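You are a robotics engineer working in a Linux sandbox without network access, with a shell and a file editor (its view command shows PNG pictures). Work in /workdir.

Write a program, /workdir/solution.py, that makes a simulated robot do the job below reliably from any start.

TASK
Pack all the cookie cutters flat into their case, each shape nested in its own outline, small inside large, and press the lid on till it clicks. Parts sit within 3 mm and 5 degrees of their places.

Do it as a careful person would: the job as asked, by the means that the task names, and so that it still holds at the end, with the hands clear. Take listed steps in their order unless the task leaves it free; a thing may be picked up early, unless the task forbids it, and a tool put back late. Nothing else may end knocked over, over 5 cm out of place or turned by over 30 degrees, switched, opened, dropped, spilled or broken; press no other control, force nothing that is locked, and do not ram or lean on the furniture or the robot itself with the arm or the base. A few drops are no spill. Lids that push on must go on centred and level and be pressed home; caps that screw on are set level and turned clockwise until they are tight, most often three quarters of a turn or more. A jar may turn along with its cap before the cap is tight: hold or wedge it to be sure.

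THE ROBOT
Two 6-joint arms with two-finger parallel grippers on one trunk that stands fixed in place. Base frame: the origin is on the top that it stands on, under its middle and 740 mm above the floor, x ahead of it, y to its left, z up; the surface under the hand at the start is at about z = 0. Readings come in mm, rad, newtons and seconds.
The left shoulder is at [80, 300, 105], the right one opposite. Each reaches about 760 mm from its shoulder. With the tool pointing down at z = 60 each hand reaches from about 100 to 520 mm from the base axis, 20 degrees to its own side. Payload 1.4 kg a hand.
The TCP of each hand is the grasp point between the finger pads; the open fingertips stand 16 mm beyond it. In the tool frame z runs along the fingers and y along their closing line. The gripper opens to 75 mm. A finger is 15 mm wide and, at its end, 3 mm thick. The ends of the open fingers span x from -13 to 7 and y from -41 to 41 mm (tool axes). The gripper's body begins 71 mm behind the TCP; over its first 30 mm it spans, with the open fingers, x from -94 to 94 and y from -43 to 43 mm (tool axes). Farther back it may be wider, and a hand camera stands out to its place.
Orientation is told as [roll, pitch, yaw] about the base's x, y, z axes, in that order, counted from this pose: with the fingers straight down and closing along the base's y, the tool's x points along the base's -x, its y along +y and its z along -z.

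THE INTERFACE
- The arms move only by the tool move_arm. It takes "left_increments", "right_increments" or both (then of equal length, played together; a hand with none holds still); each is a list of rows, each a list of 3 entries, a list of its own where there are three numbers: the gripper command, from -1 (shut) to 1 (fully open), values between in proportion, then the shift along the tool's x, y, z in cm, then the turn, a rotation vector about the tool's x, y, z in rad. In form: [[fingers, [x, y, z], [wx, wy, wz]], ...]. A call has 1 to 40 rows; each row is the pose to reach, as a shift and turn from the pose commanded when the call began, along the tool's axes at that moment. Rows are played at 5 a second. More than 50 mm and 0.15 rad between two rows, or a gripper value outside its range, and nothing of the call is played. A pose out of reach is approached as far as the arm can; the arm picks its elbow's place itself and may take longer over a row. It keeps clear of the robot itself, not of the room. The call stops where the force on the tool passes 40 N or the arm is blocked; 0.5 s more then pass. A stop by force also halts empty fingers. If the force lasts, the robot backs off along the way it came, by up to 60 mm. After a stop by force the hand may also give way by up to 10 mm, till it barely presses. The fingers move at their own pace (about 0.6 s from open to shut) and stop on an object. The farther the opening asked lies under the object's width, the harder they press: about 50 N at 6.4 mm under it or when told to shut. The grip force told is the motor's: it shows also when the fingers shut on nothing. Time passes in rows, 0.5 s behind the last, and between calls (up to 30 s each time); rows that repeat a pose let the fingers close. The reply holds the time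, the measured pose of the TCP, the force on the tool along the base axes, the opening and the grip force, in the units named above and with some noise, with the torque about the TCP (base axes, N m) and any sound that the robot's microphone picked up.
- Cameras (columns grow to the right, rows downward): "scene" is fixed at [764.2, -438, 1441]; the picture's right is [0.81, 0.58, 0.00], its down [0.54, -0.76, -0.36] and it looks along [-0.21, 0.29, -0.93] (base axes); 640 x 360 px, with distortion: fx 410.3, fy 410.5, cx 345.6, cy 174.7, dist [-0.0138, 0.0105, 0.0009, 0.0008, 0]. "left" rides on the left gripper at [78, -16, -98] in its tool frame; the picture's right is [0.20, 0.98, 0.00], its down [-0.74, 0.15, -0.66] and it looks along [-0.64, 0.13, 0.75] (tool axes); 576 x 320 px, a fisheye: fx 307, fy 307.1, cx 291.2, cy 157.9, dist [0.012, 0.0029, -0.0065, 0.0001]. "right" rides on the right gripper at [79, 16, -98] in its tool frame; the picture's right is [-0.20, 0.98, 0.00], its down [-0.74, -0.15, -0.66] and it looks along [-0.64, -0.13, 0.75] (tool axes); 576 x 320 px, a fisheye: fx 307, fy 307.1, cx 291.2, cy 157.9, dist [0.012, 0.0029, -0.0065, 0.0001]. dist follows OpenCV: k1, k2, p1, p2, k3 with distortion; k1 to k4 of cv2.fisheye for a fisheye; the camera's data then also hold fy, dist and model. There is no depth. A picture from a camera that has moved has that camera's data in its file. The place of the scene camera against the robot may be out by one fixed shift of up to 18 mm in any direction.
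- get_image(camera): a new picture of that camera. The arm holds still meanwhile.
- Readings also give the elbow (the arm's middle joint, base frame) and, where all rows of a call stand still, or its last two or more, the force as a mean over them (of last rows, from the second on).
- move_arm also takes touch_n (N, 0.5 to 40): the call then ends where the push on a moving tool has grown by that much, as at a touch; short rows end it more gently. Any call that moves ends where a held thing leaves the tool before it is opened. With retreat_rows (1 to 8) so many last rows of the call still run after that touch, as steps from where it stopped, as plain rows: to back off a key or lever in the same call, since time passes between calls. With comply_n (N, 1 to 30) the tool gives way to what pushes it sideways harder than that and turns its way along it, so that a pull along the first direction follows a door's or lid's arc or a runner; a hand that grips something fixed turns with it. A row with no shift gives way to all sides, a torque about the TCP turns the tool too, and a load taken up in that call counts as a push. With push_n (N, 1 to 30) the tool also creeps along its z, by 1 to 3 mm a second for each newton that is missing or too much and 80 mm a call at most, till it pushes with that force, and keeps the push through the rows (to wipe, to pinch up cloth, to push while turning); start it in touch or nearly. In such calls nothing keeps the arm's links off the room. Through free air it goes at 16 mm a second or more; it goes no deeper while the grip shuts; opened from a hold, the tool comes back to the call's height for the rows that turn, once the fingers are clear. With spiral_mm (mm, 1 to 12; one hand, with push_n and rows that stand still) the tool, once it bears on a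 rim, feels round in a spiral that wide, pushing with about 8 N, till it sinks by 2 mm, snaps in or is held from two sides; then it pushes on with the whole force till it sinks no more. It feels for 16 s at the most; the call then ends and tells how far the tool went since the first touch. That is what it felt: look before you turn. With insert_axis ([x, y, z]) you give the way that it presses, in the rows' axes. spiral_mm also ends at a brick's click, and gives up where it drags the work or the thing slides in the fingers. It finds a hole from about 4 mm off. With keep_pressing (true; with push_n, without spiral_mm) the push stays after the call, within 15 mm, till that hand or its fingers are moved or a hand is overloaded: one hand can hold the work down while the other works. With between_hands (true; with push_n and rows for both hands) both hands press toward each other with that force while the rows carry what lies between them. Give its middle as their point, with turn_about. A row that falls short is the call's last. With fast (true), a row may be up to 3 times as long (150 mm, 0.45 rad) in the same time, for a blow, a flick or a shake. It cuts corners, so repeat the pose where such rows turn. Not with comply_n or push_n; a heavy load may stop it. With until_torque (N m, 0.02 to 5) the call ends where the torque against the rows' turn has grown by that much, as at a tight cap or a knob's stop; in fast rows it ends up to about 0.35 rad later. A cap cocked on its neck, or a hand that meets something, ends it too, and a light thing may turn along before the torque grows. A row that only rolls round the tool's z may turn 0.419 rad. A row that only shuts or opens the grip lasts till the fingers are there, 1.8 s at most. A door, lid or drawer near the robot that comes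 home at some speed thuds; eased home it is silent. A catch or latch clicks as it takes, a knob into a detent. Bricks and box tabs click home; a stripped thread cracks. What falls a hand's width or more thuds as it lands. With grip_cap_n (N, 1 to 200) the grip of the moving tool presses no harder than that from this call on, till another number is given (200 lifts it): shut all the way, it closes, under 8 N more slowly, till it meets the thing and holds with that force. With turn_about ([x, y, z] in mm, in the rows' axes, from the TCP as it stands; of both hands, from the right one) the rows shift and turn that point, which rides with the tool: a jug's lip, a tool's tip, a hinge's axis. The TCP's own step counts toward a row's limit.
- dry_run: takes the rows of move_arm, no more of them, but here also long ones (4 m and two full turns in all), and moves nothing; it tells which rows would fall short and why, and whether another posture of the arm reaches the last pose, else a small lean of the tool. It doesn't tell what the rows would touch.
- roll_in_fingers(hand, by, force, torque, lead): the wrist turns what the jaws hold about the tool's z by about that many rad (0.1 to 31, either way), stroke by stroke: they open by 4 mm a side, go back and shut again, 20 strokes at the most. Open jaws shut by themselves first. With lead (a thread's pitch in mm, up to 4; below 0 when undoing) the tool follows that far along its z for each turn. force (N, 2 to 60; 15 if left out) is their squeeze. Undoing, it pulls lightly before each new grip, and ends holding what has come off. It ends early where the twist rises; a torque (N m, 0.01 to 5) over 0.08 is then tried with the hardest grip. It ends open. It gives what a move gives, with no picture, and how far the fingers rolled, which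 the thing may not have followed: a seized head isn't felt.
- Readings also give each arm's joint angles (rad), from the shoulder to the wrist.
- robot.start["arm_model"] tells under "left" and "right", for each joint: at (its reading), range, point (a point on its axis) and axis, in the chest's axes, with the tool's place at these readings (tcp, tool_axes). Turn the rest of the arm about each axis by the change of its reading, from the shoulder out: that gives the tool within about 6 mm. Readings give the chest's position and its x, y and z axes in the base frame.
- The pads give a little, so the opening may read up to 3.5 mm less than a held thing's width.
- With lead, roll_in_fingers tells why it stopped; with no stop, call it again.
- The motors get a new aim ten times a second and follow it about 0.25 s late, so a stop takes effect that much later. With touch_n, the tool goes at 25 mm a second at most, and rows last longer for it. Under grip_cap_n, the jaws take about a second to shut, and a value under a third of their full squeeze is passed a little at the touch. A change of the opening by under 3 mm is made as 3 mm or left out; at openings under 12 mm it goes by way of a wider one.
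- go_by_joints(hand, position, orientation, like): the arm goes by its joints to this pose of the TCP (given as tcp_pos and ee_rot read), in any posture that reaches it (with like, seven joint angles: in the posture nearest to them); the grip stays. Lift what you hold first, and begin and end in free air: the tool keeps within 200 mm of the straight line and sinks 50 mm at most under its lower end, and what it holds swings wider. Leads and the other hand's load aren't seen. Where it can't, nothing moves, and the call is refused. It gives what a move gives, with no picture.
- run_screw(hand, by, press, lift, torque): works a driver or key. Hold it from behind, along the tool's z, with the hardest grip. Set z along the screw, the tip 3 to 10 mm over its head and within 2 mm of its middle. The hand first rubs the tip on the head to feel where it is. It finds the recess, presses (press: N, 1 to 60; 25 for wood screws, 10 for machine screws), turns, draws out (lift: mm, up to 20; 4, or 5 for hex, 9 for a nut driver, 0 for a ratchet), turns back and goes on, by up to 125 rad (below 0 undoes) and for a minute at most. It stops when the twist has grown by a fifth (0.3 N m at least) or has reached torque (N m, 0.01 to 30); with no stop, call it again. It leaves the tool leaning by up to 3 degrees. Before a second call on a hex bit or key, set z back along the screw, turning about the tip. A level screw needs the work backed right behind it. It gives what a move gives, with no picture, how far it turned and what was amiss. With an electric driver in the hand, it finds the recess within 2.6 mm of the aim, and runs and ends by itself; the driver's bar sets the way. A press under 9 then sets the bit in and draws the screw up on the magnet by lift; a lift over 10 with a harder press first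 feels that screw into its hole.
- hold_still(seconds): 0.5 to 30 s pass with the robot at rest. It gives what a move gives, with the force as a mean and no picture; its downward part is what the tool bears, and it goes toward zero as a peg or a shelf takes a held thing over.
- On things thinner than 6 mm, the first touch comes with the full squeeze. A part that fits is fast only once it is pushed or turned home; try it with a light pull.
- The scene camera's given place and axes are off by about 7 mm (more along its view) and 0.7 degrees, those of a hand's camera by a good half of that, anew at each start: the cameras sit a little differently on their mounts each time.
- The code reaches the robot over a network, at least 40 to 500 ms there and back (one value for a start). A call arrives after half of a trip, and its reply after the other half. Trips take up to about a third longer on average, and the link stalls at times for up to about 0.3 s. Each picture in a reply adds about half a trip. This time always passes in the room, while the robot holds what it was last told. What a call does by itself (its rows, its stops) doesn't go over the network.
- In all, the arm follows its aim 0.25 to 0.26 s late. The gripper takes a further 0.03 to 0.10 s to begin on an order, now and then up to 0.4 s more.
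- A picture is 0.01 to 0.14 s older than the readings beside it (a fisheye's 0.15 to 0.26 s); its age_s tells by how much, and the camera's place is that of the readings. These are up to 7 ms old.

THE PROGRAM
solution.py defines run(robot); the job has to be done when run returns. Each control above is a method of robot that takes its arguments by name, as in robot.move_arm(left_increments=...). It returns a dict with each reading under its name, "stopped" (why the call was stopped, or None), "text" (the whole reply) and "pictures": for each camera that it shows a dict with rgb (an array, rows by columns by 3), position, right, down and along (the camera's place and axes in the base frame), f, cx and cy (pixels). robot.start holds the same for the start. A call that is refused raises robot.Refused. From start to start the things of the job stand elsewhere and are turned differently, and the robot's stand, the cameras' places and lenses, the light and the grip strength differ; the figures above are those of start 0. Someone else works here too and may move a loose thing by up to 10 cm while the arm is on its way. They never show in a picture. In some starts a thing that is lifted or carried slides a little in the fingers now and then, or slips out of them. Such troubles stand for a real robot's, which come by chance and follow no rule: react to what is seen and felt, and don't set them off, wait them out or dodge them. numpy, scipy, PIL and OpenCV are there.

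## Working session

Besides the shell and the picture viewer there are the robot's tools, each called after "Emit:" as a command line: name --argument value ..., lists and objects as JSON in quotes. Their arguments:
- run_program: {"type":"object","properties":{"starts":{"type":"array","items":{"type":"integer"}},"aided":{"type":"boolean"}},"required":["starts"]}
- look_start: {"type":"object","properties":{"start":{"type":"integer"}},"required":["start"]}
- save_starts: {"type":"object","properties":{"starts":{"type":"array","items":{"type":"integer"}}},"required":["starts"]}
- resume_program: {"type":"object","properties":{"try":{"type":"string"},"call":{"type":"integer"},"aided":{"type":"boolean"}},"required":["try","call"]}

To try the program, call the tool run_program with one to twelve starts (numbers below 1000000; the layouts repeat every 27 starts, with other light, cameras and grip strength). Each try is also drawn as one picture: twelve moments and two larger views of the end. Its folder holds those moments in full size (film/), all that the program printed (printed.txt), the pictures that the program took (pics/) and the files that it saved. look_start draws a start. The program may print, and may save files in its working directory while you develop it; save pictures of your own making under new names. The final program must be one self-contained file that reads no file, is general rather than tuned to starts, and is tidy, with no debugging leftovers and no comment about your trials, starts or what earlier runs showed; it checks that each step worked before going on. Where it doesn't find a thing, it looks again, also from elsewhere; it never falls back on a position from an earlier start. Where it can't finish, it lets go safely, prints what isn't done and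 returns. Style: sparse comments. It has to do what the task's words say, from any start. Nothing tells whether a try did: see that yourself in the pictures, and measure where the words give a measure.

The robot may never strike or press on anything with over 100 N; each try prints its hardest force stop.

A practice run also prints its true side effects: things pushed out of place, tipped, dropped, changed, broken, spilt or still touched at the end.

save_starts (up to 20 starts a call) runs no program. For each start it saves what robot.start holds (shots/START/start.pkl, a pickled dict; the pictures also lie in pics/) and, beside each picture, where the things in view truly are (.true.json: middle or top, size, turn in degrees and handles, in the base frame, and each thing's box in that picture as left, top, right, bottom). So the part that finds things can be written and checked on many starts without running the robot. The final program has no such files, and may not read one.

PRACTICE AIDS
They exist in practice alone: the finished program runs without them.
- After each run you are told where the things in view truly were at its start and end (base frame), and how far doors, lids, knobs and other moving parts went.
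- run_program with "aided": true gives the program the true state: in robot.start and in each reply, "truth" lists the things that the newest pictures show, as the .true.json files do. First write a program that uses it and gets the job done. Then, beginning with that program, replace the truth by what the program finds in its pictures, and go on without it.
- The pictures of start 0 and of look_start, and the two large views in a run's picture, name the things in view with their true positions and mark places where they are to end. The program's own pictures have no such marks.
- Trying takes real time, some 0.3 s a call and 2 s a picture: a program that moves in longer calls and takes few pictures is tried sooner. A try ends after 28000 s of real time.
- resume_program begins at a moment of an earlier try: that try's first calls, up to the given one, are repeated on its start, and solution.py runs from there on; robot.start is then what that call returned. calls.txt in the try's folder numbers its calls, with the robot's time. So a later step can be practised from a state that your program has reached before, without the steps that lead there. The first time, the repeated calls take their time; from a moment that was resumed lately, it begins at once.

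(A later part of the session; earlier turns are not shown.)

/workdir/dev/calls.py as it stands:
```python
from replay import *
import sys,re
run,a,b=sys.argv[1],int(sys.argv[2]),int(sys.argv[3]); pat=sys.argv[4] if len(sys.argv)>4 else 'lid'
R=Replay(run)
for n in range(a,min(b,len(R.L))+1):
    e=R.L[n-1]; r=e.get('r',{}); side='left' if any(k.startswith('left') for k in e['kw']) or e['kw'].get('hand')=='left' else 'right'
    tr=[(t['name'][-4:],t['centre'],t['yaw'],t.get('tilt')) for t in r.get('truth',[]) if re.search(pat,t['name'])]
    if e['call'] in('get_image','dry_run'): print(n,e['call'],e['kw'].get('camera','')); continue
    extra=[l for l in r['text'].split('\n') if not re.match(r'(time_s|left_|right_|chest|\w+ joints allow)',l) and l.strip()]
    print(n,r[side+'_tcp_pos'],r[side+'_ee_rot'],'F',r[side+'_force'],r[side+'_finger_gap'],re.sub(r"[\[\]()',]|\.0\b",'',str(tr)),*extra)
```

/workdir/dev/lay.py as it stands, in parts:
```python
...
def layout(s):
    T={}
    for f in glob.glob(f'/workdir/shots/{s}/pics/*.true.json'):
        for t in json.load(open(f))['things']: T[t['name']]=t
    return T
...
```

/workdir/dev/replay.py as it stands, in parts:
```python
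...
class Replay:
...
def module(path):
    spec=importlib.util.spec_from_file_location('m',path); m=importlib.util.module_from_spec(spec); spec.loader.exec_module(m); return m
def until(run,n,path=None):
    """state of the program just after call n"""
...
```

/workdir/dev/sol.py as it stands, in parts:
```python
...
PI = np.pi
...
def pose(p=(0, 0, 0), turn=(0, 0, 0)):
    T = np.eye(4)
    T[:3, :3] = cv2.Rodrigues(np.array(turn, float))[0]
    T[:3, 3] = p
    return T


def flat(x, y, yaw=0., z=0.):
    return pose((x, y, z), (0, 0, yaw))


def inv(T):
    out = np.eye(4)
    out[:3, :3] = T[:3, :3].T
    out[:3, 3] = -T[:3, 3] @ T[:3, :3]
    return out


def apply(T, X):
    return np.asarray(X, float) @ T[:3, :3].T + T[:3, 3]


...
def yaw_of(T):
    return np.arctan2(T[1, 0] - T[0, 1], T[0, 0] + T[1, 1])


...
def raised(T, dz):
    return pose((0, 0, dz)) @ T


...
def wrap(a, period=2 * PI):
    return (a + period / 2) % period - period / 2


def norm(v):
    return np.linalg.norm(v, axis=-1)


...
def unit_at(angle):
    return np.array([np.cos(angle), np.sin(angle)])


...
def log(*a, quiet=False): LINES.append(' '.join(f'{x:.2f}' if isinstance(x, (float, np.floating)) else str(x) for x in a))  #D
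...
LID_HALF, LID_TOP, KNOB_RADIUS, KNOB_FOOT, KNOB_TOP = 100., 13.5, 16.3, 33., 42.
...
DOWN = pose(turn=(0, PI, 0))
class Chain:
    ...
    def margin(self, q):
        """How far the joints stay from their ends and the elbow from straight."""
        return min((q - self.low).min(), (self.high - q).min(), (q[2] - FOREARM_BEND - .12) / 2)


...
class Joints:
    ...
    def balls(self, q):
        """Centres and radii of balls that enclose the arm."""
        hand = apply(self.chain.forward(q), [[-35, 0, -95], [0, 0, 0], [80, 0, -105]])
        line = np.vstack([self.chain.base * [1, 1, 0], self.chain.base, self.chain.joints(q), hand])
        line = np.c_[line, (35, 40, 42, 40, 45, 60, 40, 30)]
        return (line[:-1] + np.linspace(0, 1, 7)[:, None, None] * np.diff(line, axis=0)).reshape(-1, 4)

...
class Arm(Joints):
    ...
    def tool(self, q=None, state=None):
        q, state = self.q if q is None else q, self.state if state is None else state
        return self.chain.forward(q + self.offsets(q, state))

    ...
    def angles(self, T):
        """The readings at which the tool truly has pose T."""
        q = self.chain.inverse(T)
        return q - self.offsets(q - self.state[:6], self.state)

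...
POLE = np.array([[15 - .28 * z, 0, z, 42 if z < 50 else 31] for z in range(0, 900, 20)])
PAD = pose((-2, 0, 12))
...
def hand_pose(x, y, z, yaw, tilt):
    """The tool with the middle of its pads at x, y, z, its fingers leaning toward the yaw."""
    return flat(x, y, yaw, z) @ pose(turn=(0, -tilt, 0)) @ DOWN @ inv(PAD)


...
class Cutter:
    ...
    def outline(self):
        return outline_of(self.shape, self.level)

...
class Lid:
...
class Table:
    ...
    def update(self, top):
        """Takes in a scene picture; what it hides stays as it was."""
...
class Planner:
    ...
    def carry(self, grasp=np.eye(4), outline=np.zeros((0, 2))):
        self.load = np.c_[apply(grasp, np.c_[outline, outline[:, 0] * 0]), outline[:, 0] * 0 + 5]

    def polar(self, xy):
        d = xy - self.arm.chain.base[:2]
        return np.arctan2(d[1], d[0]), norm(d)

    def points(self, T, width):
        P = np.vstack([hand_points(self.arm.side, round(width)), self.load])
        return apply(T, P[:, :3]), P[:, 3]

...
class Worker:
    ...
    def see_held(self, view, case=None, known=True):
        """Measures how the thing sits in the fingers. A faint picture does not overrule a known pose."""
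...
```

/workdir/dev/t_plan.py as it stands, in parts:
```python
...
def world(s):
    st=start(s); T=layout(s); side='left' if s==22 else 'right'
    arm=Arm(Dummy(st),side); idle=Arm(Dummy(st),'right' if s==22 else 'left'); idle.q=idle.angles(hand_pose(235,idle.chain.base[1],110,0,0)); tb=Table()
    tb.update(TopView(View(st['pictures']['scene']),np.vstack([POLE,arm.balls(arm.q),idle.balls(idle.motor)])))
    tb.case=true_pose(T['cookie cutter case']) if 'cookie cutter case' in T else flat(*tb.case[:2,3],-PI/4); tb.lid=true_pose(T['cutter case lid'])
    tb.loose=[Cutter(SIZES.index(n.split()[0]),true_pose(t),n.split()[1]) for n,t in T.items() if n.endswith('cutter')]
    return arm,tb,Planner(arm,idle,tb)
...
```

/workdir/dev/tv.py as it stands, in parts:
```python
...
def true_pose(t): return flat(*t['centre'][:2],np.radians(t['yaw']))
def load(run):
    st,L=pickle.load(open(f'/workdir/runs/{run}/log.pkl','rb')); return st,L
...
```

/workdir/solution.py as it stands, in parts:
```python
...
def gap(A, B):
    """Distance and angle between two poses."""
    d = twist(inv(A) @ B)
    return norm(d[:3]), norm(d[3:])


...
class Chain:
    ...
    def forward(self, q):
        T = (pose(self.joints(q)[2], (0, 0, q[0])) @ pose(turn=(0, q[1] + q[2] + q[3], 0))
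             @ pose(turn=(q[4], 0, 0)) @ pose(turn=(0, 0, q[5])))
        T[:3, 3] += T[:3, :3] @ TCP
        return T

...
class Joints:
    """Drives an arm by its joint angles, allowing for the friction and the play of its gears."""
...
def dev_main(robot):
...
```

```bash
cd /workdir; for r in 015_start1 015_start28; do echo == $r; grep -v '^nudge\|^follow\|^#\|^case\|^held\|^steady\|^again\|^survey\|^at grasp' runs/$r/log.txt | cut -c1-150 | sed 's/  */ /g'; done; cd dev; n=$(wc -l < ../runs/015_start1/calls.txt); echo $n; python3 calls.py 015_start1 $((n-16)) $n | cut -c1-220
```

```text
== 015_start1
tips False [0. 0. 0.]
tips False [ 0.1 -0.1 2. ]
tips False [-2.3 1.5 2.1]
tips True [-1.3 0.2 4.2]
lid 0.94 186 [ -5.9 4.4 -6.9 4.6 2.6 -40.7]
pick lid [ 602.5 -378.2 0. ] cost 2.17 q [-142.6 945.5 825. 1009.9 48.8 -46.7]
lid 0.99 156 [ 0.5 0.6 1.7 -2.4 -3.4 -0.2]
lid 0.96 152 [ 0.8 0.7 0.6 1.3 -4. -0.6]
take lid 32.60 31.60
aside [ 88.3 -749.2] 1
put down [-1.4 -0.6 2. 3.2 3.3 -4.7]
lid 0.99 147 [ -1.8 1. 3.2 -10.2 15.6 -10.7]
pick lid [ 86.7 -746.7 0. ] cost 0.74 q [-1594.6 825.8 1007.6 1356.2 55.6 1073.9]
lid 0.98 131 [-1.2 0.4 0.1 1.8 6.1 0.6]
lid 0.98 126 [ 0.2 -0.7 0.3 1.9 4.6 -0.1]
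take lid 32.60 31.20
seat [-0.1 -0. -0.7 -1.6 0.5 -0.9]
seat [ -0.2 0. 1.2 -11.3 6.4 1.5]
seat [ -0.6 0.9 -3.8 -23.2 40.2 5.2]
seat [-1. 0.4 -6.1 -5.3 16.6 3.8]
seat [-0.1 -1.3 -9.9 4.5 0.1 3.3]
wiggle [ -0.4 -1. -10.8 5.5 1.9 2.1]
wiggle [ -0.3 -1. -10.8 5.7 1.7 -1.2]
wiggle [ -0.5 -0.8 -10.9 5.6 1.9 7.2]
wiggle [ -0.4 -0.7 -10.8 5.8 1.9 5.3]
press 12 [ -0.8 -0.8 -11.2 7.4 3.3 5.3]
press 18 [ -0.8 -0.7 -11.4 7.8 3.2 5.9]
press 24 [ -0.5 -0.9 -12.6 7.5 1.7 5.5]
press 30 [ -0.3 1.4 -15. 17.7 0.8 5.5]
press 36 [ -0.3 2.1 -18.1 23.5 0.9 5.1]
== 015_start28
tips False [0. 0. 0.]
tips False [ 0.1 -0. 0.6]
tips False [2. 0.8 0.8]
tips True [ 3.2 0.3 -3.9]
lid 0.94 204 [ 26.4 -12.7 -7. 9.3 1.8 40.1]
pick lid [ 605.6 -378.7 0. ] cost 2.33 q [-143. 971.3 784.9 1030.4 47. -32. ]
lid 0.99 156 [-1.1 0.3 3.8 -5.7 -2.7 -7.1]
lid 0.98 159 [-0.1 0.7 0.3 -1.1 0.5 0.3]
take lid 32.60 31.20
aside [ 79. -819.6] 0
put down [ 0.9 0.3 6.2 0.9 -10.8 0.3]
lid 0.93 209 [ -0.3 1.9 4.7 -10.4 -6.6 5.1]
pick lid [ 82.2 -818.4 0. ] cost 1.89 q [-1527.3 952. 772.1 1166.8 52.9 -28.2]
lid 0.99 141 [ 1. -2. 0.1 -11.9 2.4 -1.7]
lid 0.99 139 [ 0.4 0.5 0.1 -6.5 2.7 -0. ]
take lid 32.60 31.20
seat [ 0. 0.5 -0.7 -9.5 5.8 0.6]
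seat [ 0.2 0.3 -0.1 -11.8 5.7 1.8]
seat [ -1.3 -2.1 3. -35.1 45.9 -3.6]
seat [ -2.4 -2.6 -0.3 -15.5 25.6 -1. ]
seat [-1. -1.2 -5.4 2.7 3.9 1.5]
wiggle [ -0.6 -0.5 -10.6 -5.7 0.9 0.1]
wiggle [ -0.4 -0.5 -10.7 -4.9 0. -3.5]
wiggle [ -0.5 -0.6 -10.8 -6.8 0.3 8. ]
wiggle [ -0.6 -0.6 -10.8 -6.5 0.8 6.4]
press 12 [ -1.1 -0.1 -12. -8.3 3. 4.7]
press 18 [ -1.6 -0.2 -12.2 -8.8 5.1 4.8]
press 24 [ -2. -0.1 -12.3 -10.1 7. 4.9]
press 30 [ -1.7 -3. -16.4 -22.2 5.8 5. ]
press 36 [ -1.7 -4. -22.9 -34.5 5.6 4.6]
81
65 [312.9, -297.2, 69.2] [-0.075, -0.061, -1.077] F [-4.1, 2.3, -3.6] 31.2  lid 317 -300 56 90 2
66 [314.0, -298.2, 67.1] [-0.08, -0.03, -1.079] F [-4.4, 1.8, -2.4] 31.2  lid 318 -301 54 90 0
67 [316.2, -298.0, 63.2] [-0.08, -0.01, -1.081] F [-4.6, 1.5, -1.7] 31.2  lid 320 -301 50 90 0
68 [315.8, -297.8, 62.5] [-0.082, -0.012, -1.081] F [1.9, 1.2, 2.4] 31.2  lid 320 -300 49 90 0
69 [315.8, -297.4, 62.5] [-0.082, -0.012, -1.082] F [-0.1, 0.1, 2.9] 31.2  lid 320 -300 49 90 0
70 [315.6, -297.7, 62.4] [-0.082, -0.012, -1.075] F [2.8, 0.8, 4.1] 31.2  lid 320 -300 49 90 0
71 [315.5, -297.7, 62.5] [-0.082, -0.012, -1.077] F [1.2, 0.7, 3.4] 31.2  lid 320 -300 49 90 0
72 [315.6, -297.4, 62.1] [-0.084, -0.012, -1.074] F [0.2, 0.1, 10.7] 31.2  lid 320 -300 49 90 0
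73 [315.6, -297.5, 61.9] [-0.085, -0.012, -1.073] F [0.9, 0.1, 14.7] 31.2  lid 320 -300 49 90 0
74 [315.8, -297.4, 60.7] [-0.084, -0.01, -1.075] F [0.0, 0.1, 22.3] 31.2  lid 320 -300 48 90 0 heard: snap
75 [313.8, -297.2, 58.6] [-0.092, -0.005, -1.075] F [0.0, -0.9, 25.1] 31.2  lid 320 -300 48 90 0
76 [313.5, -297.6, 55.5] [-0.098, -0.004, -1.077] F [0.3, -0.9, 28.8] 31.2  lid 320 -300 48 90 0
77 [315.6, -296.5, 59.4] [-0.079, -0.009, -1.073] F [-2.4, -0.6, 2.3] 31.2  lid 320 -300 48 90 0
78 get_image right
79 [315.7, -296.2, 59.4] [-0.078, -0.01, -1.072] F [-1.0, -0.2, 1.4] 45.2  lid 320 -300 48 90 0
80 [315.5, -296.5, 112.5] [-0.068, -0.017, -1.073] F [-0.4, 0.2, -2.4] 45.2  lid 320 -300 48 90 0
81 get_image right
```

```bash
cd /workdir; for r in 015_start14 015_start41 015_start24; do echo == $r; grep -v '^nudge\|^follow\|^#\|^case\|^held\|^steady\|^again\|^survey\|^at grasp' runs/$r/log.txt | cut -c1-260 | sed 's/  */ /g' | head -50; done; cat dev/replay.py
```

```text
== 015_start14
tips False [0. 0. 0.]
tips True [ 3.6 4.4 -0.1]
lid 0.96 186 [11.7 -4.5 -7.1 2.7 2.1 -3.2]
skip 0.30 0
skip 0.30 0
DRAG 0.50 0 0 10 in: hand [-19.2 -1.9 -0.8] lid [-14. -1. 0.] out: hand [33.1 3.3 1.8] lid [26. 2. 0.] [-1.5, 0.0, 10.9] [8.8, 0.6, 10.3]
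DRAG 0.50 0 30 10 in: hand [-21.3 -3.1 -0.3] lid [-4. 0. 0.] out: hand [34.4 3.9 1.5] lid [21. 3. 0.] [-2.7, 0.1, 10.9] [7.5, 0.5, 9.8]
STOP : [289.2, -256.1, 261.0] right joints allow a turn about the tool's z of: [0.698, -0.524] chest position: [0.2, -0.0, 105.0] chest axes: [[1.0, 0.0, 0.0001], [0.0, 1.0, 0.0], [-0.0001, 0.0, 1.0]] stops so far: 1 stopped in row 19 (right hand): the arm was
Traceback (most recent call last):
 File "solution.py", line 1862, in run
 try: dev_main(Spy(robot))
 ~~~~~~~~^^^^^^^^^^^^
 File "solution.py", line 1887, in dev_main
 P.move([pull(arm.pressed(b,F))],step=10,free=False); t1=truth(); p1=arm.tool()[:3,3]; f1=arm.reply[arm.side+'_force']
 ~~~~~~^^^^^^^^^^^^^^^^^^^^^^^^^^^^^^^^^^^^^^^^^^^^^
 File "solution.py", line 1312, in move
 raise Trouble('the arm was stopped')
<run_path>.Trouble: the arm was stopped
== 015_start41
tips False [0. 0. 0.]
tips False [0. 0. 0.4]
tips False [-1.4 1.6 0.5]
tips True [-1. 0.7 -1.3]
lid 0.92 172 [ 3.8 -7.8 -12. 0.9 5.9 9. ]
skip 0.30 0
skip 0.30 0
DRAG 0.50 0 0 10 in: hand [-14.2 -0.9 -0.9] lid [-10. -1. 0.] out: hand [32.8 3.1 2.7] lid [29. 3. 0.] [-4.4, -1.0, 13.2] [7.8, 0.6, 10.7]
DRAG 0.50 0 30 10 in: hand [-20.8 -2.3 -1. ] lid [-15. -2. 0.] out: hand [31. 3.3 2.8] lid [23. 3. 0.] [-0.9, 0.0, 13.9] [7.7, 1.1, 11.9]
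STOP : [291.9, -255.0, 257.1] right joints allow a turn about the tool's z of: [0.698, -0.524] chest position: [-0.1, -0.1, 105.0] chest axes: [[1.0, 0.0, 0.0001], [0.0, 1.0, 0.0], [-0.0001, 0.0, 1.0]] stops so far: 1 stopped in row 21 (right hand): the arm wa
Traceback (most recent call last):
 File "solution.py", line 1862, in run
 try: dev_main(Spy(robot))
 ~~~~~~~~^^^^^^^^^^^^
 File "solution.py", line 1887, in dev_main
 P.move([pull(arm.pressed(b,F))],step=10,free=False); t1=truth(); p1=arm.tool()[:3,3]; f1=arm.reply[arm.side+'_force']
 ~~~~~~^^^^^^^^^^^^^^^^^^^^^^^^^^^^^^^^^^^^^^^^^^^^^
 File "solution.py", line 1312, in move
 raise Trouble('the arm was stopped')
<run_path>.Trouble: the arm was stopped
== 015_start24
tips True [ 2.3 -0.5 -2.2]
lid 0.99 158 [ -4.7 -7.5 5.3 35.2 -2.4 -17.5]
pick lid [-109.5 -159.3 0. ] cost 0.22 q [2449. 3.9 2149.9 997.8 5.2 9.8]
lid 0.99 142 [-1.2 1. 1.1 13.2 5.1 1.8]
lid 0.99 143 [-0.1 0.2 0.3 7. 1.9 0.3]
take lid 32.60 31.20
TROUBLE the case is not where it was
no viewpoint [ 275.2 -296.8 0. ]
Traceback (most recent call last):
 File "solution.py", line 1862, in run
 try: dev_main(Spy(robot))
 ~~~~~~~~^^^^^^^^^^^^
 File "solution.py", line 1873, in dev_main
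 try: return P.close()
 ~~~~~~~^^
 File "solution.py", line 1836, in close
 self.fetch_lid()
 ~~~~~~~~~~~~~~^^
 File "solution.py", line 1771, in fetch_lid
 lid = self.find_lid()
 File "solution.py", line 1744, in find_lid
 self.see_lid(lid, self.go_and_look(lid.place[:3, 3] + LID_TOP * UP, 0, heights=(110, 150, 200)), True)
 ~~~~~~~~~^^^^^^^
TypeError: 'NoneType' object is not subscriptable
"""python3 replay.py RUN [solution]: replays a run's replies through the present code"""
import sys,pickle,cv2,numpy as np,importlib.util
class Replay:
    replay=True
    class Refused(Exception): pass
    class End(BaseException): pass
    def __init__(s,run,until=None): s.start,s.L=pickle.load(open(f'/workdir/runs/{run}/log.pkl','rb')); s.k=0; s.until=until or len(s.L)
    def __getattr__(s,name):
        def f(**kw):
            if s.k>=s.until: raise s.End()
            e=s.L[s.k]; s.k+=1
            if e['call']!=name: print('DIVERGED at',s.k,e['call'],name); raise s.End()
            if 'refused' in e: raise s.Refused(e['refused'])
            return unpack(e['r'])
        return f
def unpack(r):
    r=dict(r)
    if 'pictures' in r: r['pictures']={c:dict(p,rgb=cv2.imdecode(p['rgb'],1)) for c,p in r['pictures'].items()}
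    return r
def module(path):
    spec=importlib.util.spec_from_file_location('m',path); m=importlib.util.module_from_spec(spec); spec.loader.exec_module(m); return m
def until(run,n,path=None):
    """state of the program just after call n"""
    m=module(path or f'/workdir/runs/{run}/solution.py'); R=Replay(run,n); keep=[]
    init=m.Worker.__init__
    def spy(self,robot): keep.append(self); init(self,robot)
    m.Worker.__init__=spy
    look=m.Arm.look; views=[]
    def l(self):
        v=look(self); v.cam=self.camera(); v.n=R.k; views.append(v); return v
    m.Arm.look=l
    try: m.dev_main(R)
    except R.End: pass
    except m.Trouble as e: print('trouble',e)
    return m,keep[0],views
```

```bash
cd /workdir/dev; n=$(wc -l < ../runs/015_start14/calls.txt); python3 calls.py 015_start14 $((n-16)) $n | cut -c1-420; cat tv.py t_plan.py lay.py; python3 lay.py | head -40
```

```text
21 get_image right
22 dry_run 
23 [612.9, -243.3, 27.0] [-0.009, -0.471, 0.136] F [-6.5, -0.7, -1.1] 0.0  lid 685 -235 21 -131 0
24 [611.5, -242.6, 23.9] [-0.009, -0.463, 0.138] F [-1.5, 0.0, 10.9] 0.0  lid 685 -235 21 -131 0
25 [592.7, -245.6, 23.0] [-0.007, -0.466, 0.136] F [8.8, 0.6, 10.3] 0.0  lid 671 -236 21 -131 0
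26 [625.5, -242.0, 24.5] [-0.01, -0.511, 0.136] F [-10.8, 0.0, 5.7] 0.0  lid 697 -234 21 -131 0
27 [625.3, -242.0, 64.7] [-0.012, -0.567, 0.138] F [1.8, -0.9, -1.1] 0.0  lid 697 -234 21 -131 0
28 dry_run 
29 [626.7, -241.8, 31.2] [-0.009, -0.487, 0.136] F [-4.2, -0.5, 0.7] 30.0  lid 697 -234 21 -131 0
30 [624.3, -242.4, 23.7] [-0.009, -0.466, 0.136] F [-2.7, 0.1, 10.9] 30.0  lid 697 -234 21 -131 0
31 [603.1, -245.5, 23.4] [-0.016, -0.459, 0.145] F [7.5, 0.5, 9.8] 30.0  lid 693 -234 21 -131 0
32 [637.3, -241.4, 24.5] [-0.014, -0.513, 0.138] F [-11.0, -0.7, 6.3] 30.0  lid 714 -231 21 -131 0
33 [638.5, -241.9, 64.7] [-0.019, -0.572, 0.14] F [5.2, -0.1, 0.5] 30.0  lid 714 -231 21 -131 0
34 dry_run 
35 [646.8, -239.0, 33.4] [-0.389, -0.023, 1.639] F [-2.8, -0.5, 0.8] 0.0  lid 714 -231 21 -131 0
36 [643.1, -237.7, 21.4] [-0.356, -0.025, 1.639] F [-1.9, -0.7, 13.4] 0.0  lid 714 -231 21 -131 0
37 [624.7, -241.9, 24.7] [-0.368, -0.014, 1.634] F [0.7, 0.7, 2.9] 0.0  lid 702 -234 21 -131 0 stops so far: 1 stopped in row 19 (right hand): the arm was blocked (hand on something outside); the commanded pose is now the measured one
from sol import *
import pickle
np.set_printoptions(precision=2,suppress=True,linewidth=200)
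def pics(run):
    st,log=pickle.load(open(f'/workdir/runs/{run}/log.pkl','rb'))
    return st,[e for e in log if 'pic' in e]
def finger_mask(P):
    im=np.array([p['pic']['rgb'] for p in P]).astype(float); m=(np.percentile(im.max(3),85,axis=0)<85)&(np.median(im.max(3)-im.min(3),axis=0)<16)
    return cv2.dilate(m.astype(np.uint8),np.ones((9,9),np.uint8)).astype(np.float32)
def canvas(v,sc=3): return cv2.resize(v.rgb[...,::-1].clip(0,255).astype(np.uint8),None,fx=sc,fy=sc,interpolation=cv2.INTER_CUBIC)
def dots(im,uv,col,sc=3,r=14):
    for p in uv: cv2.circle(im,tuple(int(x) for x in((p+.5)*sc*16-8)),r,col,-1,cv2.LINE_AA,4)
    return im
def draw(v,body,T,others=(),sc=3,im=None,reach=2):
    if im is None: im=canvas(v,sc)
    dots(im,v.samples(body,T,others)[1],(255,255,0),sc); 
    if reach: dots(im,v.edges(body,T,reach,others)[1],(255,0,255),sc,10)
    return im
def crop(im,c,h,sc=3):
    u=(np.array(c)*sc).astype(int); im=cv2.copyMakeBorder(im,2000,2000,2000,2000,0); return im[u[1]+2000-h:u[1]+2000+h,u[0]+2000-h:u[0]+2000+h].copy()
def grid(ims,n,out='/tmp/a.png'):
    ims=list(ims)
    while len(ims)%n: ims.append(ims[0]*0)
    cv2.imwrite(out,np.vstack([np.hstack(ims[i:i+n]) for i in range(0,len(ims),n)]))
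def true_pose(t): return flat(*t['centre'][:2],np.radians(t['yaw']))
def load(run):
    st,L=pickle.load(open(f'/workdir/runs/{run}/log.pkl','rb')); return st,L
def shots(L,tag=None):
    last=None; out=[]
    for e in L:
        if e['call']=='get_image':
            if tag is None or e['tag'].startswith(tag): out.append(dict(pic=e['r']['pictures'][e['kw']['camera']],cam=e['kw']['camera'],last=last,tag=e['tag'],truth=e['r'].get('truth')))
        elif 'right_tcp_pos' in e['r']: last=e['r']
    return out
class Dummy:
    def __init__(s,st): s.start=st
from lay import *
import sys,time
def world(s):
    st=start(s); T=layout(s); side='left' if s==22 else 'right'
    arm=Arm(Dummy(st),side); idle=Arm(Dummy(st),'right' if s==22 else 'left'); idle.q=idle.angles(hand_pose(235,idle.chain.base[1],110,0,0)); tb=Table()
    tb.update(TopView(View(st['pictures']['scene']),np.vstack([POLE,arm.balls(arm.q),idle.balls(idle.motor)])))
    tb.case=true_pose(T['cookie cutter case']) if 'cookie cutter case' in T else flat(*tb.case[:2,3],-PI/4); tb.lid=true_pose(T['cutter case lid'])
    tb.loose=[Cutter(SIZES.index(n.split()[0]),true_pose(t),n.split()[1]) for n,t in T.items() if n.endswith('cutter')]
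    return arm,tb,Planner(arm,idle,tb)
if __name__=='__main__':
  for s in [int(a) for a in sys.argv[1:]] or range(27):
    arm,tb,P=world(s); o=[]; t0=time.time()
    home=arm.angles(P.viewpoints(np.r_[tb.case[:2,3],10])[0])
    for c in sorted(tb.loose,key=lambda c:-c.level):
        pk=P.picks(c,c.place); az,r=P.polar(c.place[:2,3]); vp=P.viewpoints(np.r_[c.place[:2,3],11])
        if not vp: o.append(f'NOVIEW {c} r{r:.0f}')
        if not pk:
            pk=P.pinches(c); o.append(f'{"pinch" if pk else "NONE"} {c} r{r:.0f} '+' '.join(f'{tilt_of(g[0].open@DOWN):.2f}' for g in (pk,) if g))
        if pk and not any(next(P.routes(home,arm.angles(c.place@inv(g.open))),None) for g in pk[:5]): o.append(f'NOROUTE {c} r{r:.0f}')
        tb.loose.remove(c); tb.nests[c.shape].append(Cutter(c.level,tb.seat(c.shape),c.shape))
    print(s,f'{time.time()-t0:.0f}s','; '.join(o).replace(' cutter',''),flush=True)
from tv import *
import json,glob
def layout(s):
    T={}
    for f in glob.glob(f'/workdir/shots/{s}/pics/*.true.json'):
        for t in json.load(open(f))['things']: T[t['name']]=t
    return T
def start(s): return pickle.load(open(f'/workdir/shots/{s}/start.pkl','rb'))
if __name__=='__main__':
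  st=start(0); c=Chain(st,'right'); print(c.low,c.high); c=Chain(st,'left'); print(c.low,c.high)
  for s in range(27):
    T=layout(s); o=[]
    sg=-1 if s==22 else 1
    for n,t in T.items():
        p=np.array(t['centre'][:2]); r=norm(p-[60,-300*sg]); l=norm(p-[60,300*sg])
        if 'lid' in n or 'case' in n: o.insert(0,f"{n[-4:]} {p} {t['yaw']:.0f} r{r:.0f}")
        elif n.endswith('cutter') and (r>650 or r<170): o.append(f"{n[:-7]} {p} r{r:.0f} l{l:.0f}")
    print(s,len([n for n in T if n.endswith('cutter')]),[n for n in T if 'cutter' not in n],'; '.join(o))
[-2.58 -1.54  0.03 -1.54 -1.54 -2.06] [3.02 2.06 3.05 1.54 1.54 2.06]
[-3.02 -1.54  0.03 -1.54 -1.54 -2.06] [2.58 2.06 3.05 1.54 1.54 2.06]
0 13 [] case [ 438. -198.] -45 r392;  lid [ 805. -118.] 120 r767; medium square [ 106. -161.] r146 l463
1 13 [] case [ 320. -300.] -90 r260;  lid [ 590. -389.] 24 r537; medium star [ 150. -246.] r105 l553; small star [ 125. -415.] r132 l718; tiny round [ 118. -170.] r142 l474
2 13 [] case [ 438. -198.] -45 r392;  lid [ 742. -263.] 69 r683; large round [ 699. -522.] r676 l1041; medium round [ 218. -321.] r159 l641
3 13 [] case [ 438. -198.] -45 r392;  lid [ 807. -121.] 89 r768; large round [ 788. -521.] r761 l1097; medium round [ 206. -248.] r155 l567; small round [ 753. -373.] r697 l966
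4 13 []  lid [ 736. -189.] -134 r685; tiny round [ 216. -278.] r158 l599
5 12 [] case [ 368. -127.] -45 r353;  lid [721. -90.] 75 r694; medium round [ 214. -285.] r155 l605; tiny round [ 146. -239.] r105 l546; medium square [  60. -142.] r158 l442
6 13 [] case [500. -80.] 0 r492;  lid [793.  60.] 30 r817; large star [  73. -132.] r169 l432; large round [ 803. -160.] r756 l874; small round [ 741. -325.] r681 l924; large square [489. 215.] r670 l437
7 13 []  lid [ 779. -188.] -32 r728; small heart [ 646. -621.] r668 l1092; large round [ 709. -494.] r677 l1025; small square [ 181. -244.] r133 l557
8 13 [] case [ 368. -198.] -45 r324;  lid [681. -60.] -38 r666; medium round [ 182. -357.] r135 l668; small round [ 755. -249.] r697 l886; medium square [ 150. -161.] r166 l470
9 13 [] case [ 403. -163.] -45 r369;  lid [ 789. -202.] -37 r736; large square [ 227. -286.] r168 l609
10 13 [] case [ 438. -198.] -45 r392;  lid [ 791. -276.] 71 r731; large round [ 734. -546.] r717 l1082; medium square [ 143. -267.] r89 l573
11 13 [] case [ 438. -198.] -45 r392;  lid [ 781. -172.] -168 r732; tiny round [ 142. -172.] r152 l479; large square [ 762. -436.] r715 l1017; medium square [ 171. -239.] r127 l550
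12 13 [] case [ 438. -198.] -45 r392;  lid [ 798. -156.] 43 r752
13 13 [] case [ 368. -127.] -45 r353;  lid [ 694. -154.] -58 r651
14 13 [] case [ 368. -127.] -45 r353;  lid [ 685. -235.] -131 r628; small round [609.  64.] r659 l598
15 13 [] case [ 269. -297.] 135 r209;  lid [-120. -189.] -111 r211; small heart [ 130. -206.] r117 l511
16 13 [] case [ 438. -198.] -45 r392;  lid [ 761. -124.] -64 r723
17 13 [] case [ 438. -198.] -45 r392;  lid [ 702. -578.] 35 r700; small round [ 801. -358.] r743 l991; tiny round [ 138. -160.] r160 l467
18 13 [] case [ 403. -233.] -45 r349;  lid [ 733. -230.] -120 r677; small star [ 176. -198.] r154 l511
19 13 [] case [ 368. -127.] -45 r353;  lid [ 706. -102.] -140 r676; medium square [ 135. -161.] r158 l467
20 13 [] case [ 368. -127.] -45 r353;  lid [668. -44.] 7 r660; medium round [ 143. -152.] r170 l460; large square [ 210. -301.] r150 l619
21 13 [] case [ 438. -198.] -45 r392;  lid [700. -99.] -119 r671; small heart [ 778. -365.] r721 l979; large round [ 708. -479.] r672 l1013; small round [ 792. -263.] r733 l923
22 13 [] case [368. 198.] -135 r324;  lid [ 388. -206.] 71 r603; medium star [810. 399.] r757 l1025; small round [227. 273.] r169 l597
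23 13 [] case [ 438. -198.] -45 r392;  lid [ 756. -276.] -28 r696
24 13 [] case [ 269. -297.] 135 r209;  lid [-115. -159.] 165 r225; small round [  33. -461.] r163 l761
25 13 [] case [ 368. -127.] -45 r353;  lid [ 759. -208.] 85 r705
26 13 [] case [ 368. -127.] -45 r353;  lid [ 809. -181.] 135 r758
```

```bash
cd /workdir/dev; cat > t22.py <<'E'
from t_plan import *
arm,tb,P=world(6); tb.loose=[]; base=arm.chain.base[:2]; sw,r=P.polar(tb.lid[:2,3]); print(sw,r)
loc=apply(inv(tb.lid),np.r_[base,0]); print('near pts',sorted(norm(apply(tb.lid,np.c_[Lid.outline*.88,Lid.outline[:,0]*0])[:,:2]-base))[:3])
tb.lid=None; tb.case=flat(-500,500)
for tilt in np.arange(.5,1.45,.1):
    o=[]
    for roll in (0,.3,-.3,.6,-.6,.9,-.9,1.2,-1.2,1.57,-1.57):
        best=0
        for rr in range(600,820,4):
            T=flat(*base+rr*unit_at(sw),sw,0)@pose(turn=(0,-tilt,0))@DOWN@flat(0,0,roll,-16)
            X,w=P.points(T,0); tip=X[:12]; k=tip[:,2].argmin(); T=raised(T,LID_TOP-tip[k,2]); X,w=P.points(T,0)
            if arm.chain.margin(arm.angles(T))>.04 and (X[40:,2]-w[40:]).min()>0: best=norm(tip[k,:2]-base)
        o.append(int(best))
    print(round(tilt,1),o)
for s in range(27):
    T=layout(s); L=true_pose(T['cutter case lid']); b=np.array([60,300 if s==22 else -300])
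    print(s,int(norm(L[:2,3]-b)),int(min(norm(apply(L,np.c_[Lid.outline*.86,Lid.outline[:,0]*0])[:,:2]-b))),end=' | ')
E
python3 t22.py
```

```text
0.45652834264330727 816.6327203829148
near pts [np.float64(726.8758349955432), np.float64(726.8839810426514), np.float64(727.5332549818755)]
0.5 [0, 0, 0, 594, 594, 603, 603, 615, 615, 633, 633]
0.6 [615, 614, 614, 618, 618, 627, 627, 640, 640, 657, 657]
0.7 [639, 643, 643, 647, 647, 655, 655, 664, 664, 681, 681]
0.8 [668, 667, 667, 671, 671, 680, 680, 688, 688, 705, 705]
0.9 [688, 692, 692, 696, 696, 700, 700, 713, 713, 722, 722]
1.0 [0, 0, 0, 716, 0, 724, 724, 729, 729, 742, 742]
1.1 [0, 0, 0, 0, 0, 741, 0, 745, 745, 754, 754]
1.2 [0, 0, 0, 0, 0, 757, 0, 762, 0, 766, 766]
1.3 [0, 0, 0, 0, 0, 0, 0, 0, 0, 0, 0]
1.4 [0, 0, 0, 0, 0, 0, 0, 0, 0, 0, 0]
0 766 662 | 1 537 418 | 2 683 571 | 3 768 666 | 4 685 564 | 5 693 575 | 6 816 728 | 7 727 606 | 8 665 548 | 9 735 613 | 10 731 622 | 11 732 645 | 12 751 634 | 13 650 543 | 14 628 506 | 15 211 121 | 16 722 624 | 17 699 581 | 18 676 556 | 19 675 564 | 20 659 556 | 21 670 549 | 22 603 482 | 23 696 579 | 24 224 119 | 25 705 605 | 26 758 638 | 
```

```bash
cd /workdir/dev; grep -c . ../runs/015_start24/calls.txt; grep -n 'dry\|^#' ../runs/015_start24/log.txt | cut -c1-250 | tail -12; cat > t23.py <<'E'
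from replay import *
import time
L=Replay('015_start24').L
print([(i+1,e['call'][:4]) for i,e in enumerate(L)][24:])
E
python3 t23.py; n=$(wc -l < ../runs/015_start28/calls.txt); python3 calls.py 015_start28 $((n-10)) $n | cut -c1-200
```

```text
33
4:#5 scene
8:#10 right
12:#13 right
15:#17 right
17:#18 scene
20:#22 right
24:#25 right
27:#27 right
33:#30 right
36:#31 scene
39:#32 right
40:#33 scene
[(25, 'get_'), (26, 'move'), (27, 'get_'), (28, 'move'), (29, 'move'), (30, 'get_'), (31, 'get_'), (32, 'get_'), (33, 'get_')]
74 [317.2, -295.8, 61.3] [-0.079, -0.356, -1.438] F [0.0, -0.6, 1.5] 31.2  lid 320 -300 50 -90 0
75 [317.7, -294.5, 60.2] [-0.08, -0.354, -1.436] F [-0.2, -1.2, 9.5] 31.0  lid 320 -300 49 -90 0
76 [317.7, -294.8, 59.9] [-0.08, -0.351, -1.438] F [-1.4, -1.4, 14.4] 31.0  lid 320 -300 49 -90 0
77 [317.6, -294.5, 59.8] [-0.08, -0.349, -1.438] F [-0.5, -0.7, 22.0] 31.0  lid 320 -300 49 -90 0
78 [315.3, -294.2, 56.1] [-0.094, -0.349, -1.431] F [1.9, 0.3, 25.1] 31.0  lid 320 -300 48 -90 0 heard: snap
79 [314.7, -295.1, 49.7] [-0.106, -0.348, -1.431] F [-1.7, -0.3, 30.0] 31.5  lid 320 -300 48 -90 0
80 [317.3, -296.5, 54.0] [-0.087, -0.358, -1.438] F [-2.5, -1.0, 3.0] 30.8  lid 320 -300 48 -90 0
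81 get_image right
82 [312.6, -296.9, 55.0] [-0.108, -0.357, -1.429] F [-2.2, -0.2, 3.8] 44.4  lid 320 -300 48 -90 0
83 [313.1, -296.4, 108.9] [-0.096, -0.36, -1.429] F [0.6, -0.4, -2.4] 44.7  lid 320 -300 48 -90 0
84 get_image right
```

View /workdir/shots/24/pics/000_scene.png

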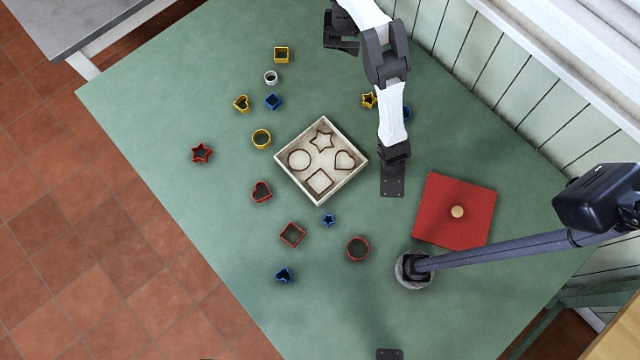

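```bash
cd /workdir/dev; cat > t24.py <<'E'
from replay import *
import time
m,W,views=until('015_start24',30)
globals().update({k:v for k,v in vars(m).items() if not k.startswith('__')})
arm,plan,table=W.arm,W.plan,W.table
W.see_held(views[-1],known=False); plan.carry(W.grasp,W.held.outline)
print(arm.q, arm.tool()[:3,3], yaw_of(inv(table.case)@arm.tool()@W.grasp))
lid=arm.tool()@W.grasp; print('lid yaw rel swing',wrap(yaw_of(lid)-arm.q[0],PI/2))
base=arm.chain.base[:2]
def parts(q):
    X,want=plan.points(arm.tool(q),75); n=len(plan.load)
    tall=POLE; P=np.c_[X,want][-n:]
    pole=(norm(P[:,None,:3]-tall[:,:3])-P[:,3:]-tall[:,3]).min()
    P=np.vstack([np.c_[X,want][:-n],arm.balls(q).reshape(7,7,4)[:,2:4].reshape(-1,4)])
    pole2=(norm(P[:,None,:3]-tall[:,:3])-P[:,3:]-tall[:,3]).min()
    off=X-arm.chain.base*[1,1,0]; col=np.maximum(norm(off[:,:2])-45,X[:,2]-150)-want
    return pole,pole2,col[-n:].min(),col[:-n].min(),arm.chain.margin(q)*100
for z in (85,130,180,200,250):
  for tilt in (0,.25):
    for r in (130,145,160,180):
        best=max(((np.array([parts(arm.angles(hand_pose(*base+r*unit_at(s),z,s+roll,0)@pose() if not tilt else flat(*base+r*unit_at(s),s,z)@pose(turn=(0,-tilt,0))@flat(0,0,roll)@DOWN@inv(PAD))) for s in np.arange(1.1,2.4,.15)]).min(0),roll) for roll in np.arange(-8,9)*.2),key=lambda a:a[0].min())
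        print(z,tilt,r,best[0].round(),round(best[1],1))
E
python3 t24.py
```

```text
[ 2.5 -0.1  2.   1.2  0.   0. ] [-107.9 -161.5   90.7] -1.0531775200756153
lid yaw rel swing 0.41094263745687365
85 0 130 [  8.  61. -20.  17.  19.] 1.2
85 0 145 [-5. 47. -5. 32. 22.] 1.2
85 0 160 [-14.  20.   7.  49.  26.] -0.6
85 0 180 [-25.  21.   1.  65.  26.] -1.4
85 0.25 130 [ 16.  84. -10.   1.  28.] 1.2
85 0.25 145 [ 4. 56.  5.  9. 36.] -0.4
85 0.25 160 [-11.  41.  20.   9.  40.] -0.4
85 0.25 180 [-21.  22.  12.  11.  44.] 0.6
130 0 130 [ 22.  65. -20.  27.   2.] 1.2
130 0 145 [ 7. 51. -5. 37.  4.] 1.2
130 0 160 [-5. 20. 10. 76.  9.] -0.4
130 0 180 [-23.  33.  13.  66.   7.] 1.6
130 0.25 130 [ 21.  88. -10.  16.  13.] 1.2
130 0.25 145 [ 6. 74.  5. 23. 17.] 1.2
130 0.25 160 [-5. 46. 20. 54. 23.] -0.4
130 0.25 180 [-22.  27.  36.  52.  27.] -0.2
180 0 130 [ 12.  59.  -3.  76. -13.] 0.0
180 0 145 [ -2.  45.  -3.  89. -12.] 0.0
180 0 160 [-10.  25.   7.  96. -10.] -0.2
180 0 180 [-15.   9.  30. 103.  -9.] -0.4
180 0.25 130 [ 23.  93. -10.  35.  -4.] 1.2
180 0.25 145 [12. 66.  5. 66.  2.] -0.4
180 0.25 160 [ 2. 65. 20. 54.  3.] 1.2
180 0.25 180 [-17.  45.  40.  66.   7.] 1.2
200 0 130 [ 15.  61.  17.  77. -21.] 0.0
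200 0 145 [  1.  46.  17.  91. -19.] 0.0
200 0 160 [-12.  32.  17. 105. -18.] 0.0
200 0 180 [-15.   9.  30. 106. -17.] -0.4
200 0.25 130 [26. 82. -7. 59. -7.] -0.4
200 0.25 145 [ 4. 68.  2. 78. -4.] -0.2
200 0.25 160 [ 0. 52. 20. 81. -2.] -0.4
200 0.25 180 [-17.  47.  40.  74.  -0.] 1.2
250 0 130 [ 17.  67.  67.  93. -41.] 0.0
250 0 145 [  4.  52.  67.  95. -39.] 0.0
250 0 160 [ -6.  37.  67. 109. -38.] 0.0
250 0 180 [-20.  18.  67. 126. -38.] 0.0
250 0.25 130 [ 17.  92.  35.  92. -25.] 0.0
250 0.25 145 [  3.  77.  35.  96. -22.] 0.0
250 0.25 160 [-10.  63.  35. 107. -20.] 0.0
250 0.25 180 [-12.  38.  43. 109. -18.] -0.4
```

```bash
cd /workdir/dev; cat > t25.py <<'E'
from replay import *
import sys
for run,ns in (('015_start14',(24,25,26,31,32,36,37)),('015_start41',range(33,42)),('015_start1',(74,75,76))):
    m=module(f'/workdir/runs/{run}/solution.py'); R=Replay(run)
    play=m.Joints.play
    def p(self,path,**o):
        r=play(self,path,**o)
        if R.k in ns:
            A,B=self.chain.forward(path[-1]),self.chain.forward(self.motor)
            print(run,R.k,len(path),(A-B)[:3,3],m.gap(A,B)[1].round(2),(path[-1]-self.motor)*1000,self.reply['right_force'],self.reply['stopped'])
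        return r
    m.Joints.play=p
    try: m.dev_main(R)
    except BaseException as e: pass
E
python3 t25.py | cut -c1-230
```

```text
015_start14 24 8 [-36.4  -1.6 -60.6] 0.19 [ 3.8 87.  43.  64.8 -1.1  0.6] [-1.5, 0.0, 10.9] None
015_start14 25 12 [-76.4  -7.4 -53.2] 0.34 [  0.5  59.1  69.3 209.8  -0.3   2.1] [8.8, 0.6, 10.3] None
015_start14 26 14 [ -2.4  -0.1 -34.8] 0.04 [ -0.1  55.2  22.1 -36.   -1.3  -0.8] [-10.8, 0.0, 5.7] None
015_start14 31 16 [-74.   -6.5 -55. ] 0.33 [ -0.2  62.2  68.5 202.3  -4.5   9.5] [7.5, 0.5, 9.8] None
015_start14 32 17 [ -3.3   1.9 -38.5] 0.05 [ -0.4  61.9  19.4 -31.9 -12.4   9.4] [-11.0, -0.7, 6.3] None
015_start14 36 9 [-48.5   3.5 -80.6] 0.25 [  5.4  99.   67.7  78.5 -56.   25.9] [-1.9, -0.7, 13.4] None
015_start14 37 19 [-97.   -2.1 -75.8] 0.44 [  7.   83.4  81.6 260.4 -74.6  62.7] [0.7, 0.7, 2.9] stopped in row 19 (right hand): the arm was blocked (hand on something outside); the commanded pose is now the measured one
015_start41 34 29 [ -2.9   1.3 -45.6] 0.06 [  0.5  73.5  20.3 -38.   -9.3  -6.1] [-9.7, -0.4, 8.8] None
015_start41 35 15 [ 0.4  0.8 19.5] 0.03 [  0.8 -26.8 -16.4  13.9  -1.7   0.1] [1.0, 0.4, -2.1] None
015_start41 38 25 [ -0.4   1.5 -19.1] 0.03 [ 3.5 37.7 -4.2 -8.6  3.2 -8.3] [-6.5, -0.9, 2.0] None
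015_start41 39 9 [-47.6   1.  -86.9] 0.26 [ -1.  127.4  33.7  93.1 -61.7  26.4] [-0.6, 0.7, 16.3] None
015_start41 40 21 [-99.9  -3.9 -80.4] 0.45 [  5.7  91.4  79.3 272.8 -72.2  59.4] [1.3, 0.4, 3.5] stopped in row 21 (right hand): the arm was blocked (hand on something outside); the commanded pose is now the measured one
015_start1 74 4 [ -6.  -10.5 -31.4] 0.08 [ -0.9  65.6  58.7 -73.6  65.4   8.9] [0.0, 0.1, 22.3] None
015_start1 75 4 [ -6.2 -13.2 -37.3] 0.1 [ -1.   78.6  68.7 -93.6  81.6  11.1] [0.0, -0.9, 25.1] None
015_start1 76 4 [ -8.1 -15.3 -42.2] 0.11 [   0.7   89.3   78.2 -106.3   97.3   13. ] [0.3, -0.9, 28.8] None
```

```bash
cd /workdir; for r in 013_start22 013_start24 013_start3 013_start6; do echo == $r; grep -A4 '^CHECK' runs/$r/log.txt | grep '^CHECK\|inner' | sed 's/  */ /g; s/cutter //' | cut -c1-90 | paste -sd' ' | sed 's/CHECK/\n/g' | cut -c1-120 | tail -9; done; python3 - <<'E'
import pickle
st,L=pickle.load(open('/workdir/runs/013_start24/log.pkl','rb'))
for e in L[::-1]:
    if 'truth' in e.get('r',{}): print(e['r']['truth'][0]); break
print(len(L))
E
```

```text
== 013_start22

 tiny round 0.85 0.87 [ 0.5 -1.7] [ 0.6 -1.4 -2.4 6.8 2.8 2318.1]  inner [1.7] 
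 small star 0.96 0.95 [ 0.2 -1.2] [ 0.2 -0.9 -1.2 -5.9 8. 1255.8]  inner [1.2]
== 013_start24
 small round 0.84 0.80 [0.4 0.1] [ 0.4 -0. -1. 3.9 -15.1 690.3]  inner [0.9 0.4] 
 medium round 0.99 0.99 [ 0.2 -0.3] [ 0.2 -0.3 -0.7 -14.2 9.3 2426.7]  inner [0.6 0.4 0.3] 
 medium star 0.99 0.98 [-0.4 -0.8] [ -0.3 -1. -1.1 6.3 2.2 -1270. ]  inner [0.6 0.9] 
 medium heart 0.96 0.96 [-1. -0.2] [-1.1 0.1 -1. 6.5 -5.9 22.3]  inner [1. 1.] 
 medium square 0.79 0.76 [-1.9 -0.7] [ -1.3 -0.6 0.2 0.9 -20.9 -14. ]  inner [6.8 2.1] 
 large square 0.98 0.97 [ 0.4 -1.2] [ 0.4 -1.3 -1.2 30.3 -14.7 -3134.9]  inner [6. 0.6 1.3] 
 large round 0.82 0.82 [-0.3 -0.5] [ -0.3 -0.4 0.1 2.3 -10. 2552.9]  inner [0.6 0.4 0.8 0.6] 
 large heart 0.94 0.90 [-0.9 -0.6] [-0.9 -0.2 -0.2 30.1 5.2 -4.5]  inner [0.4 0.6 1.1] 
 large star 0.71 0.74 [-0.3 0.1] [ -0.2 0.2 -1.2 19.4 12.5 -1278.8]  inner [0.4 1. 0.7]
== 013_start3
 small square 0.99 0.99 [-0.5 -0.4] [-0.5 -0.4 -0.2 5. 3.3 -8.4]  inner [0.7] 
 small round 0.69 0.74 [-0.2 0.1] [ 0.2 0.4 -1.7 11. 12.2 86.4]  inner [0.5 0.2] 
 medium star 0.99 0.99 [-0.7 -0.1] [-0.5 -0.2 -1.4 -1.8 11.5 1.3]  inner [1. 0.7] 
 medium heart 0.88 0.92 [ 0. -0.2] [ -0.2 -0.4 -0.7 -21.8 16.3 23.7]  inner [1.5 0.6] 
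 medium square 0.98 0.99 [-0.6 -0.2] [ -0.7 -0.2 0.7 4.1 0.9 1559.2]  inner [0.5 0.6] 
 medium round 0.99 0.98 [0.6 1. ] [ 0.7 1. -0.8 1.8 13.9 38.8]  inner [0.6 0.2 1.2] 
 large square 0.95 0.89 [ 0.4 -0.1] [ 0.1 -0. 1.1 -3.8 22.4 -10.1]  inner [0.5 0.2 0.4] 
 large heart 0.78 0.80 [-0.7 1.3] [ -1.1 1.9 -1.2 12.4 6.3 -48.1]  inner [1.3 1.4 1.5] 
 large star 0.72 0.70 [-0.4 0.3] [-0.6 0.2 0.5 -3.3 16.5 5.6]  inner [1.2 0.6 0.5]
== 013_start6

 tiny round 0.77 0.81 [ 0.7 -0.7] [ 1.4 -0.3 -2.3 -4. 7.9 871.1]  inner [1.] 
 small heart 0.91 0.90 [-0.7 -0.1] [-0.4 0.2 -1.3 -2.8 8.8 21. ]  inner [0.8] 
 small square 1.00 1.00 [-0. -0.1] [ 0.1 -0.1 -0.3 -4.5 4.3 -1575.8]  inner [0.2] 
 small star 0.89 0.95 [1.1 1.3] [ 0.6 1.9 -2.2 -11.2 13.8 2507.5]  inner [1.7] 
 small round 0.77 0.75 [0.6 0.2] [ 0.4 -0.2 -1.5 3. 0.6 2532.6]  inner [0.7 0.6] 
 medium star 0.97 0.95 [0.8 0.4] [ 0.8 -0.1 -2. 10.4 2.4 -1251. ]  inner [1.3 0.9] 
 medium round 0.94 0.99 [0. 0.1] [ 0.1 0.1 -0.9 0.3 15.9 122. ]  inner [0.9 0.6 0.1]
{'name': 'large heart cutter', 'centre': [206.0, -297.0, 19.0], 'size': [59.0, 54.0, 22.0], 'yaw': 135.0, 'tilt': 0, 'foot_top_z': [8.0, 30.0]}
681
```

```bash
cd /workdir; ls runs/013_start24 runs/015_start1; cat > dev/score.py <<'E'
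"""score.py RUN...: true offsets of the cutters (aided runs), last sight of each"""
import pickle,sys,numpy as np
P={'star':(-45,45),'heart':(45,45),'round':(-45,-45),'square':(45,-45)}; S={'star':72,'heart':360,'round':1e-9,'square':90}
for run in sys.argv[1:]:
    st,L=pickle.load(open(f'/workdir/runs/{run}/log.pkl','rb')); o={}; case=None
    for e in L:
        T={t['name']:t for t in e.get('r',{}).get('truth',[])}
        case=T.get('cookie cutter case',case)
        for n,t in T.items():
            if n.endswith('cutter') and case:
                a=np.radians(case['yaw']); d=np.array(t['centre'][:2])-case['centre'][:2]; sh=n.split()[1]
                d=np.array([[np.cos(a),np.sin(a)],[-np.sin(a),np.cos(a)]])@d-P[sh]
                o[n]=(d,(t['yaw']-case['yaw']+S[sh]/2)%S[sh]-S[sh]/2,t['centre'][2],t['tilt'])
    print(run,'; '.join(f"{n[:2]}{n.split()[1][:2]} {d[0]:.0f},{d[1]:.0f} {y:.0f}d"+(f' z{z} t{t}' if abs(z-19)>1 or t>1 else '') for n,(d,y,z,t) in sorted(o.items(),key=lambda k:k[0].split()[::-1])))
E
python3 dev/score.py 013_start24 013_start3 013_start6; grep -B3 -A6 'CHECK medium square' runs/013_start24/log.txt | cut -c1-140
```

```text
runs/013_start24:
calls.txt
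film
film.png
log.pkl
log.txt
pics
printed.txt
solution.py

runs/015_start1:
calls.txt
film
film.png
log.pkl
log.txt
pics
printed.txt
solution.py
013_start24 lahe -0,-0 0d; mehe 0,0 0d; smhe 0,2 1d; laro 0,-1 0d; mero -0,-0 0d; smro -0,-0 0d; tiro -0,-0 -0d; lasq 0,-0 0d; mesq -0,0 0d; smsq -1,-0 0d; last -2,1 -1d; mest 2,1 -1d; smst 3,0 0d
013_start3 lahe -0,1 -2d; mehe 1,2 0d; smhe 2,2 -1d; laro 521,64 -0d z11.0 t0; mero 1,1 0d; smro -0,1 0d; tiro 0,0 0d; lasq 1,0 0d; mesq 0,-0 0d; smsq 0,-0 0d; last -1,-2 0d; mest 1,-1 0d; smst -2,1 1d
013_start6 lahe 69,-198 -57d z11.0 t0; mehe 3,2 0d z54.0 t1; smhe 10,4 -2d z26.0 t24; laro 348,-35 -0d z11.0 t0; mero 0,0 -0d; smro 0,0 -0d; tiro 0,-1 0d; lasq -56,340 18d z11.0 t0; mesq -211,-258 -4d z11.0 t0; smsq 0,0 0d; last -382,-97 -33d z11.0 t0; mest 0,-1 0d; smst 0,2 0d
follow [-0.  -3.5  4.5  2.6 -0.4 -1.5] [ 0 -1 -1  1  0  0]
#455 right
case 0.67 185 [ 0.1 -0.1  0.1 -0.3 -1.3  2.4]
CHECK medium square cutter 0.79 0.76 [-1.9 -0.7] [ -1.3  -0.6   0.2   0.9 -20.9 -14. ]
  nest 2 0.43 0.24 37 [   -2.5    -6.9     0.2     4.3     2.4 -3138. ]
  inner [6.8 2.1]
#456 scene
survey 0 0 0 0 2 [ 5.6 24.6]
follow [ 3.2 -2.4  4.8  2.1 -3.8 -7.3] [ 1  1 -1  1  1  1]
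#458 right
```

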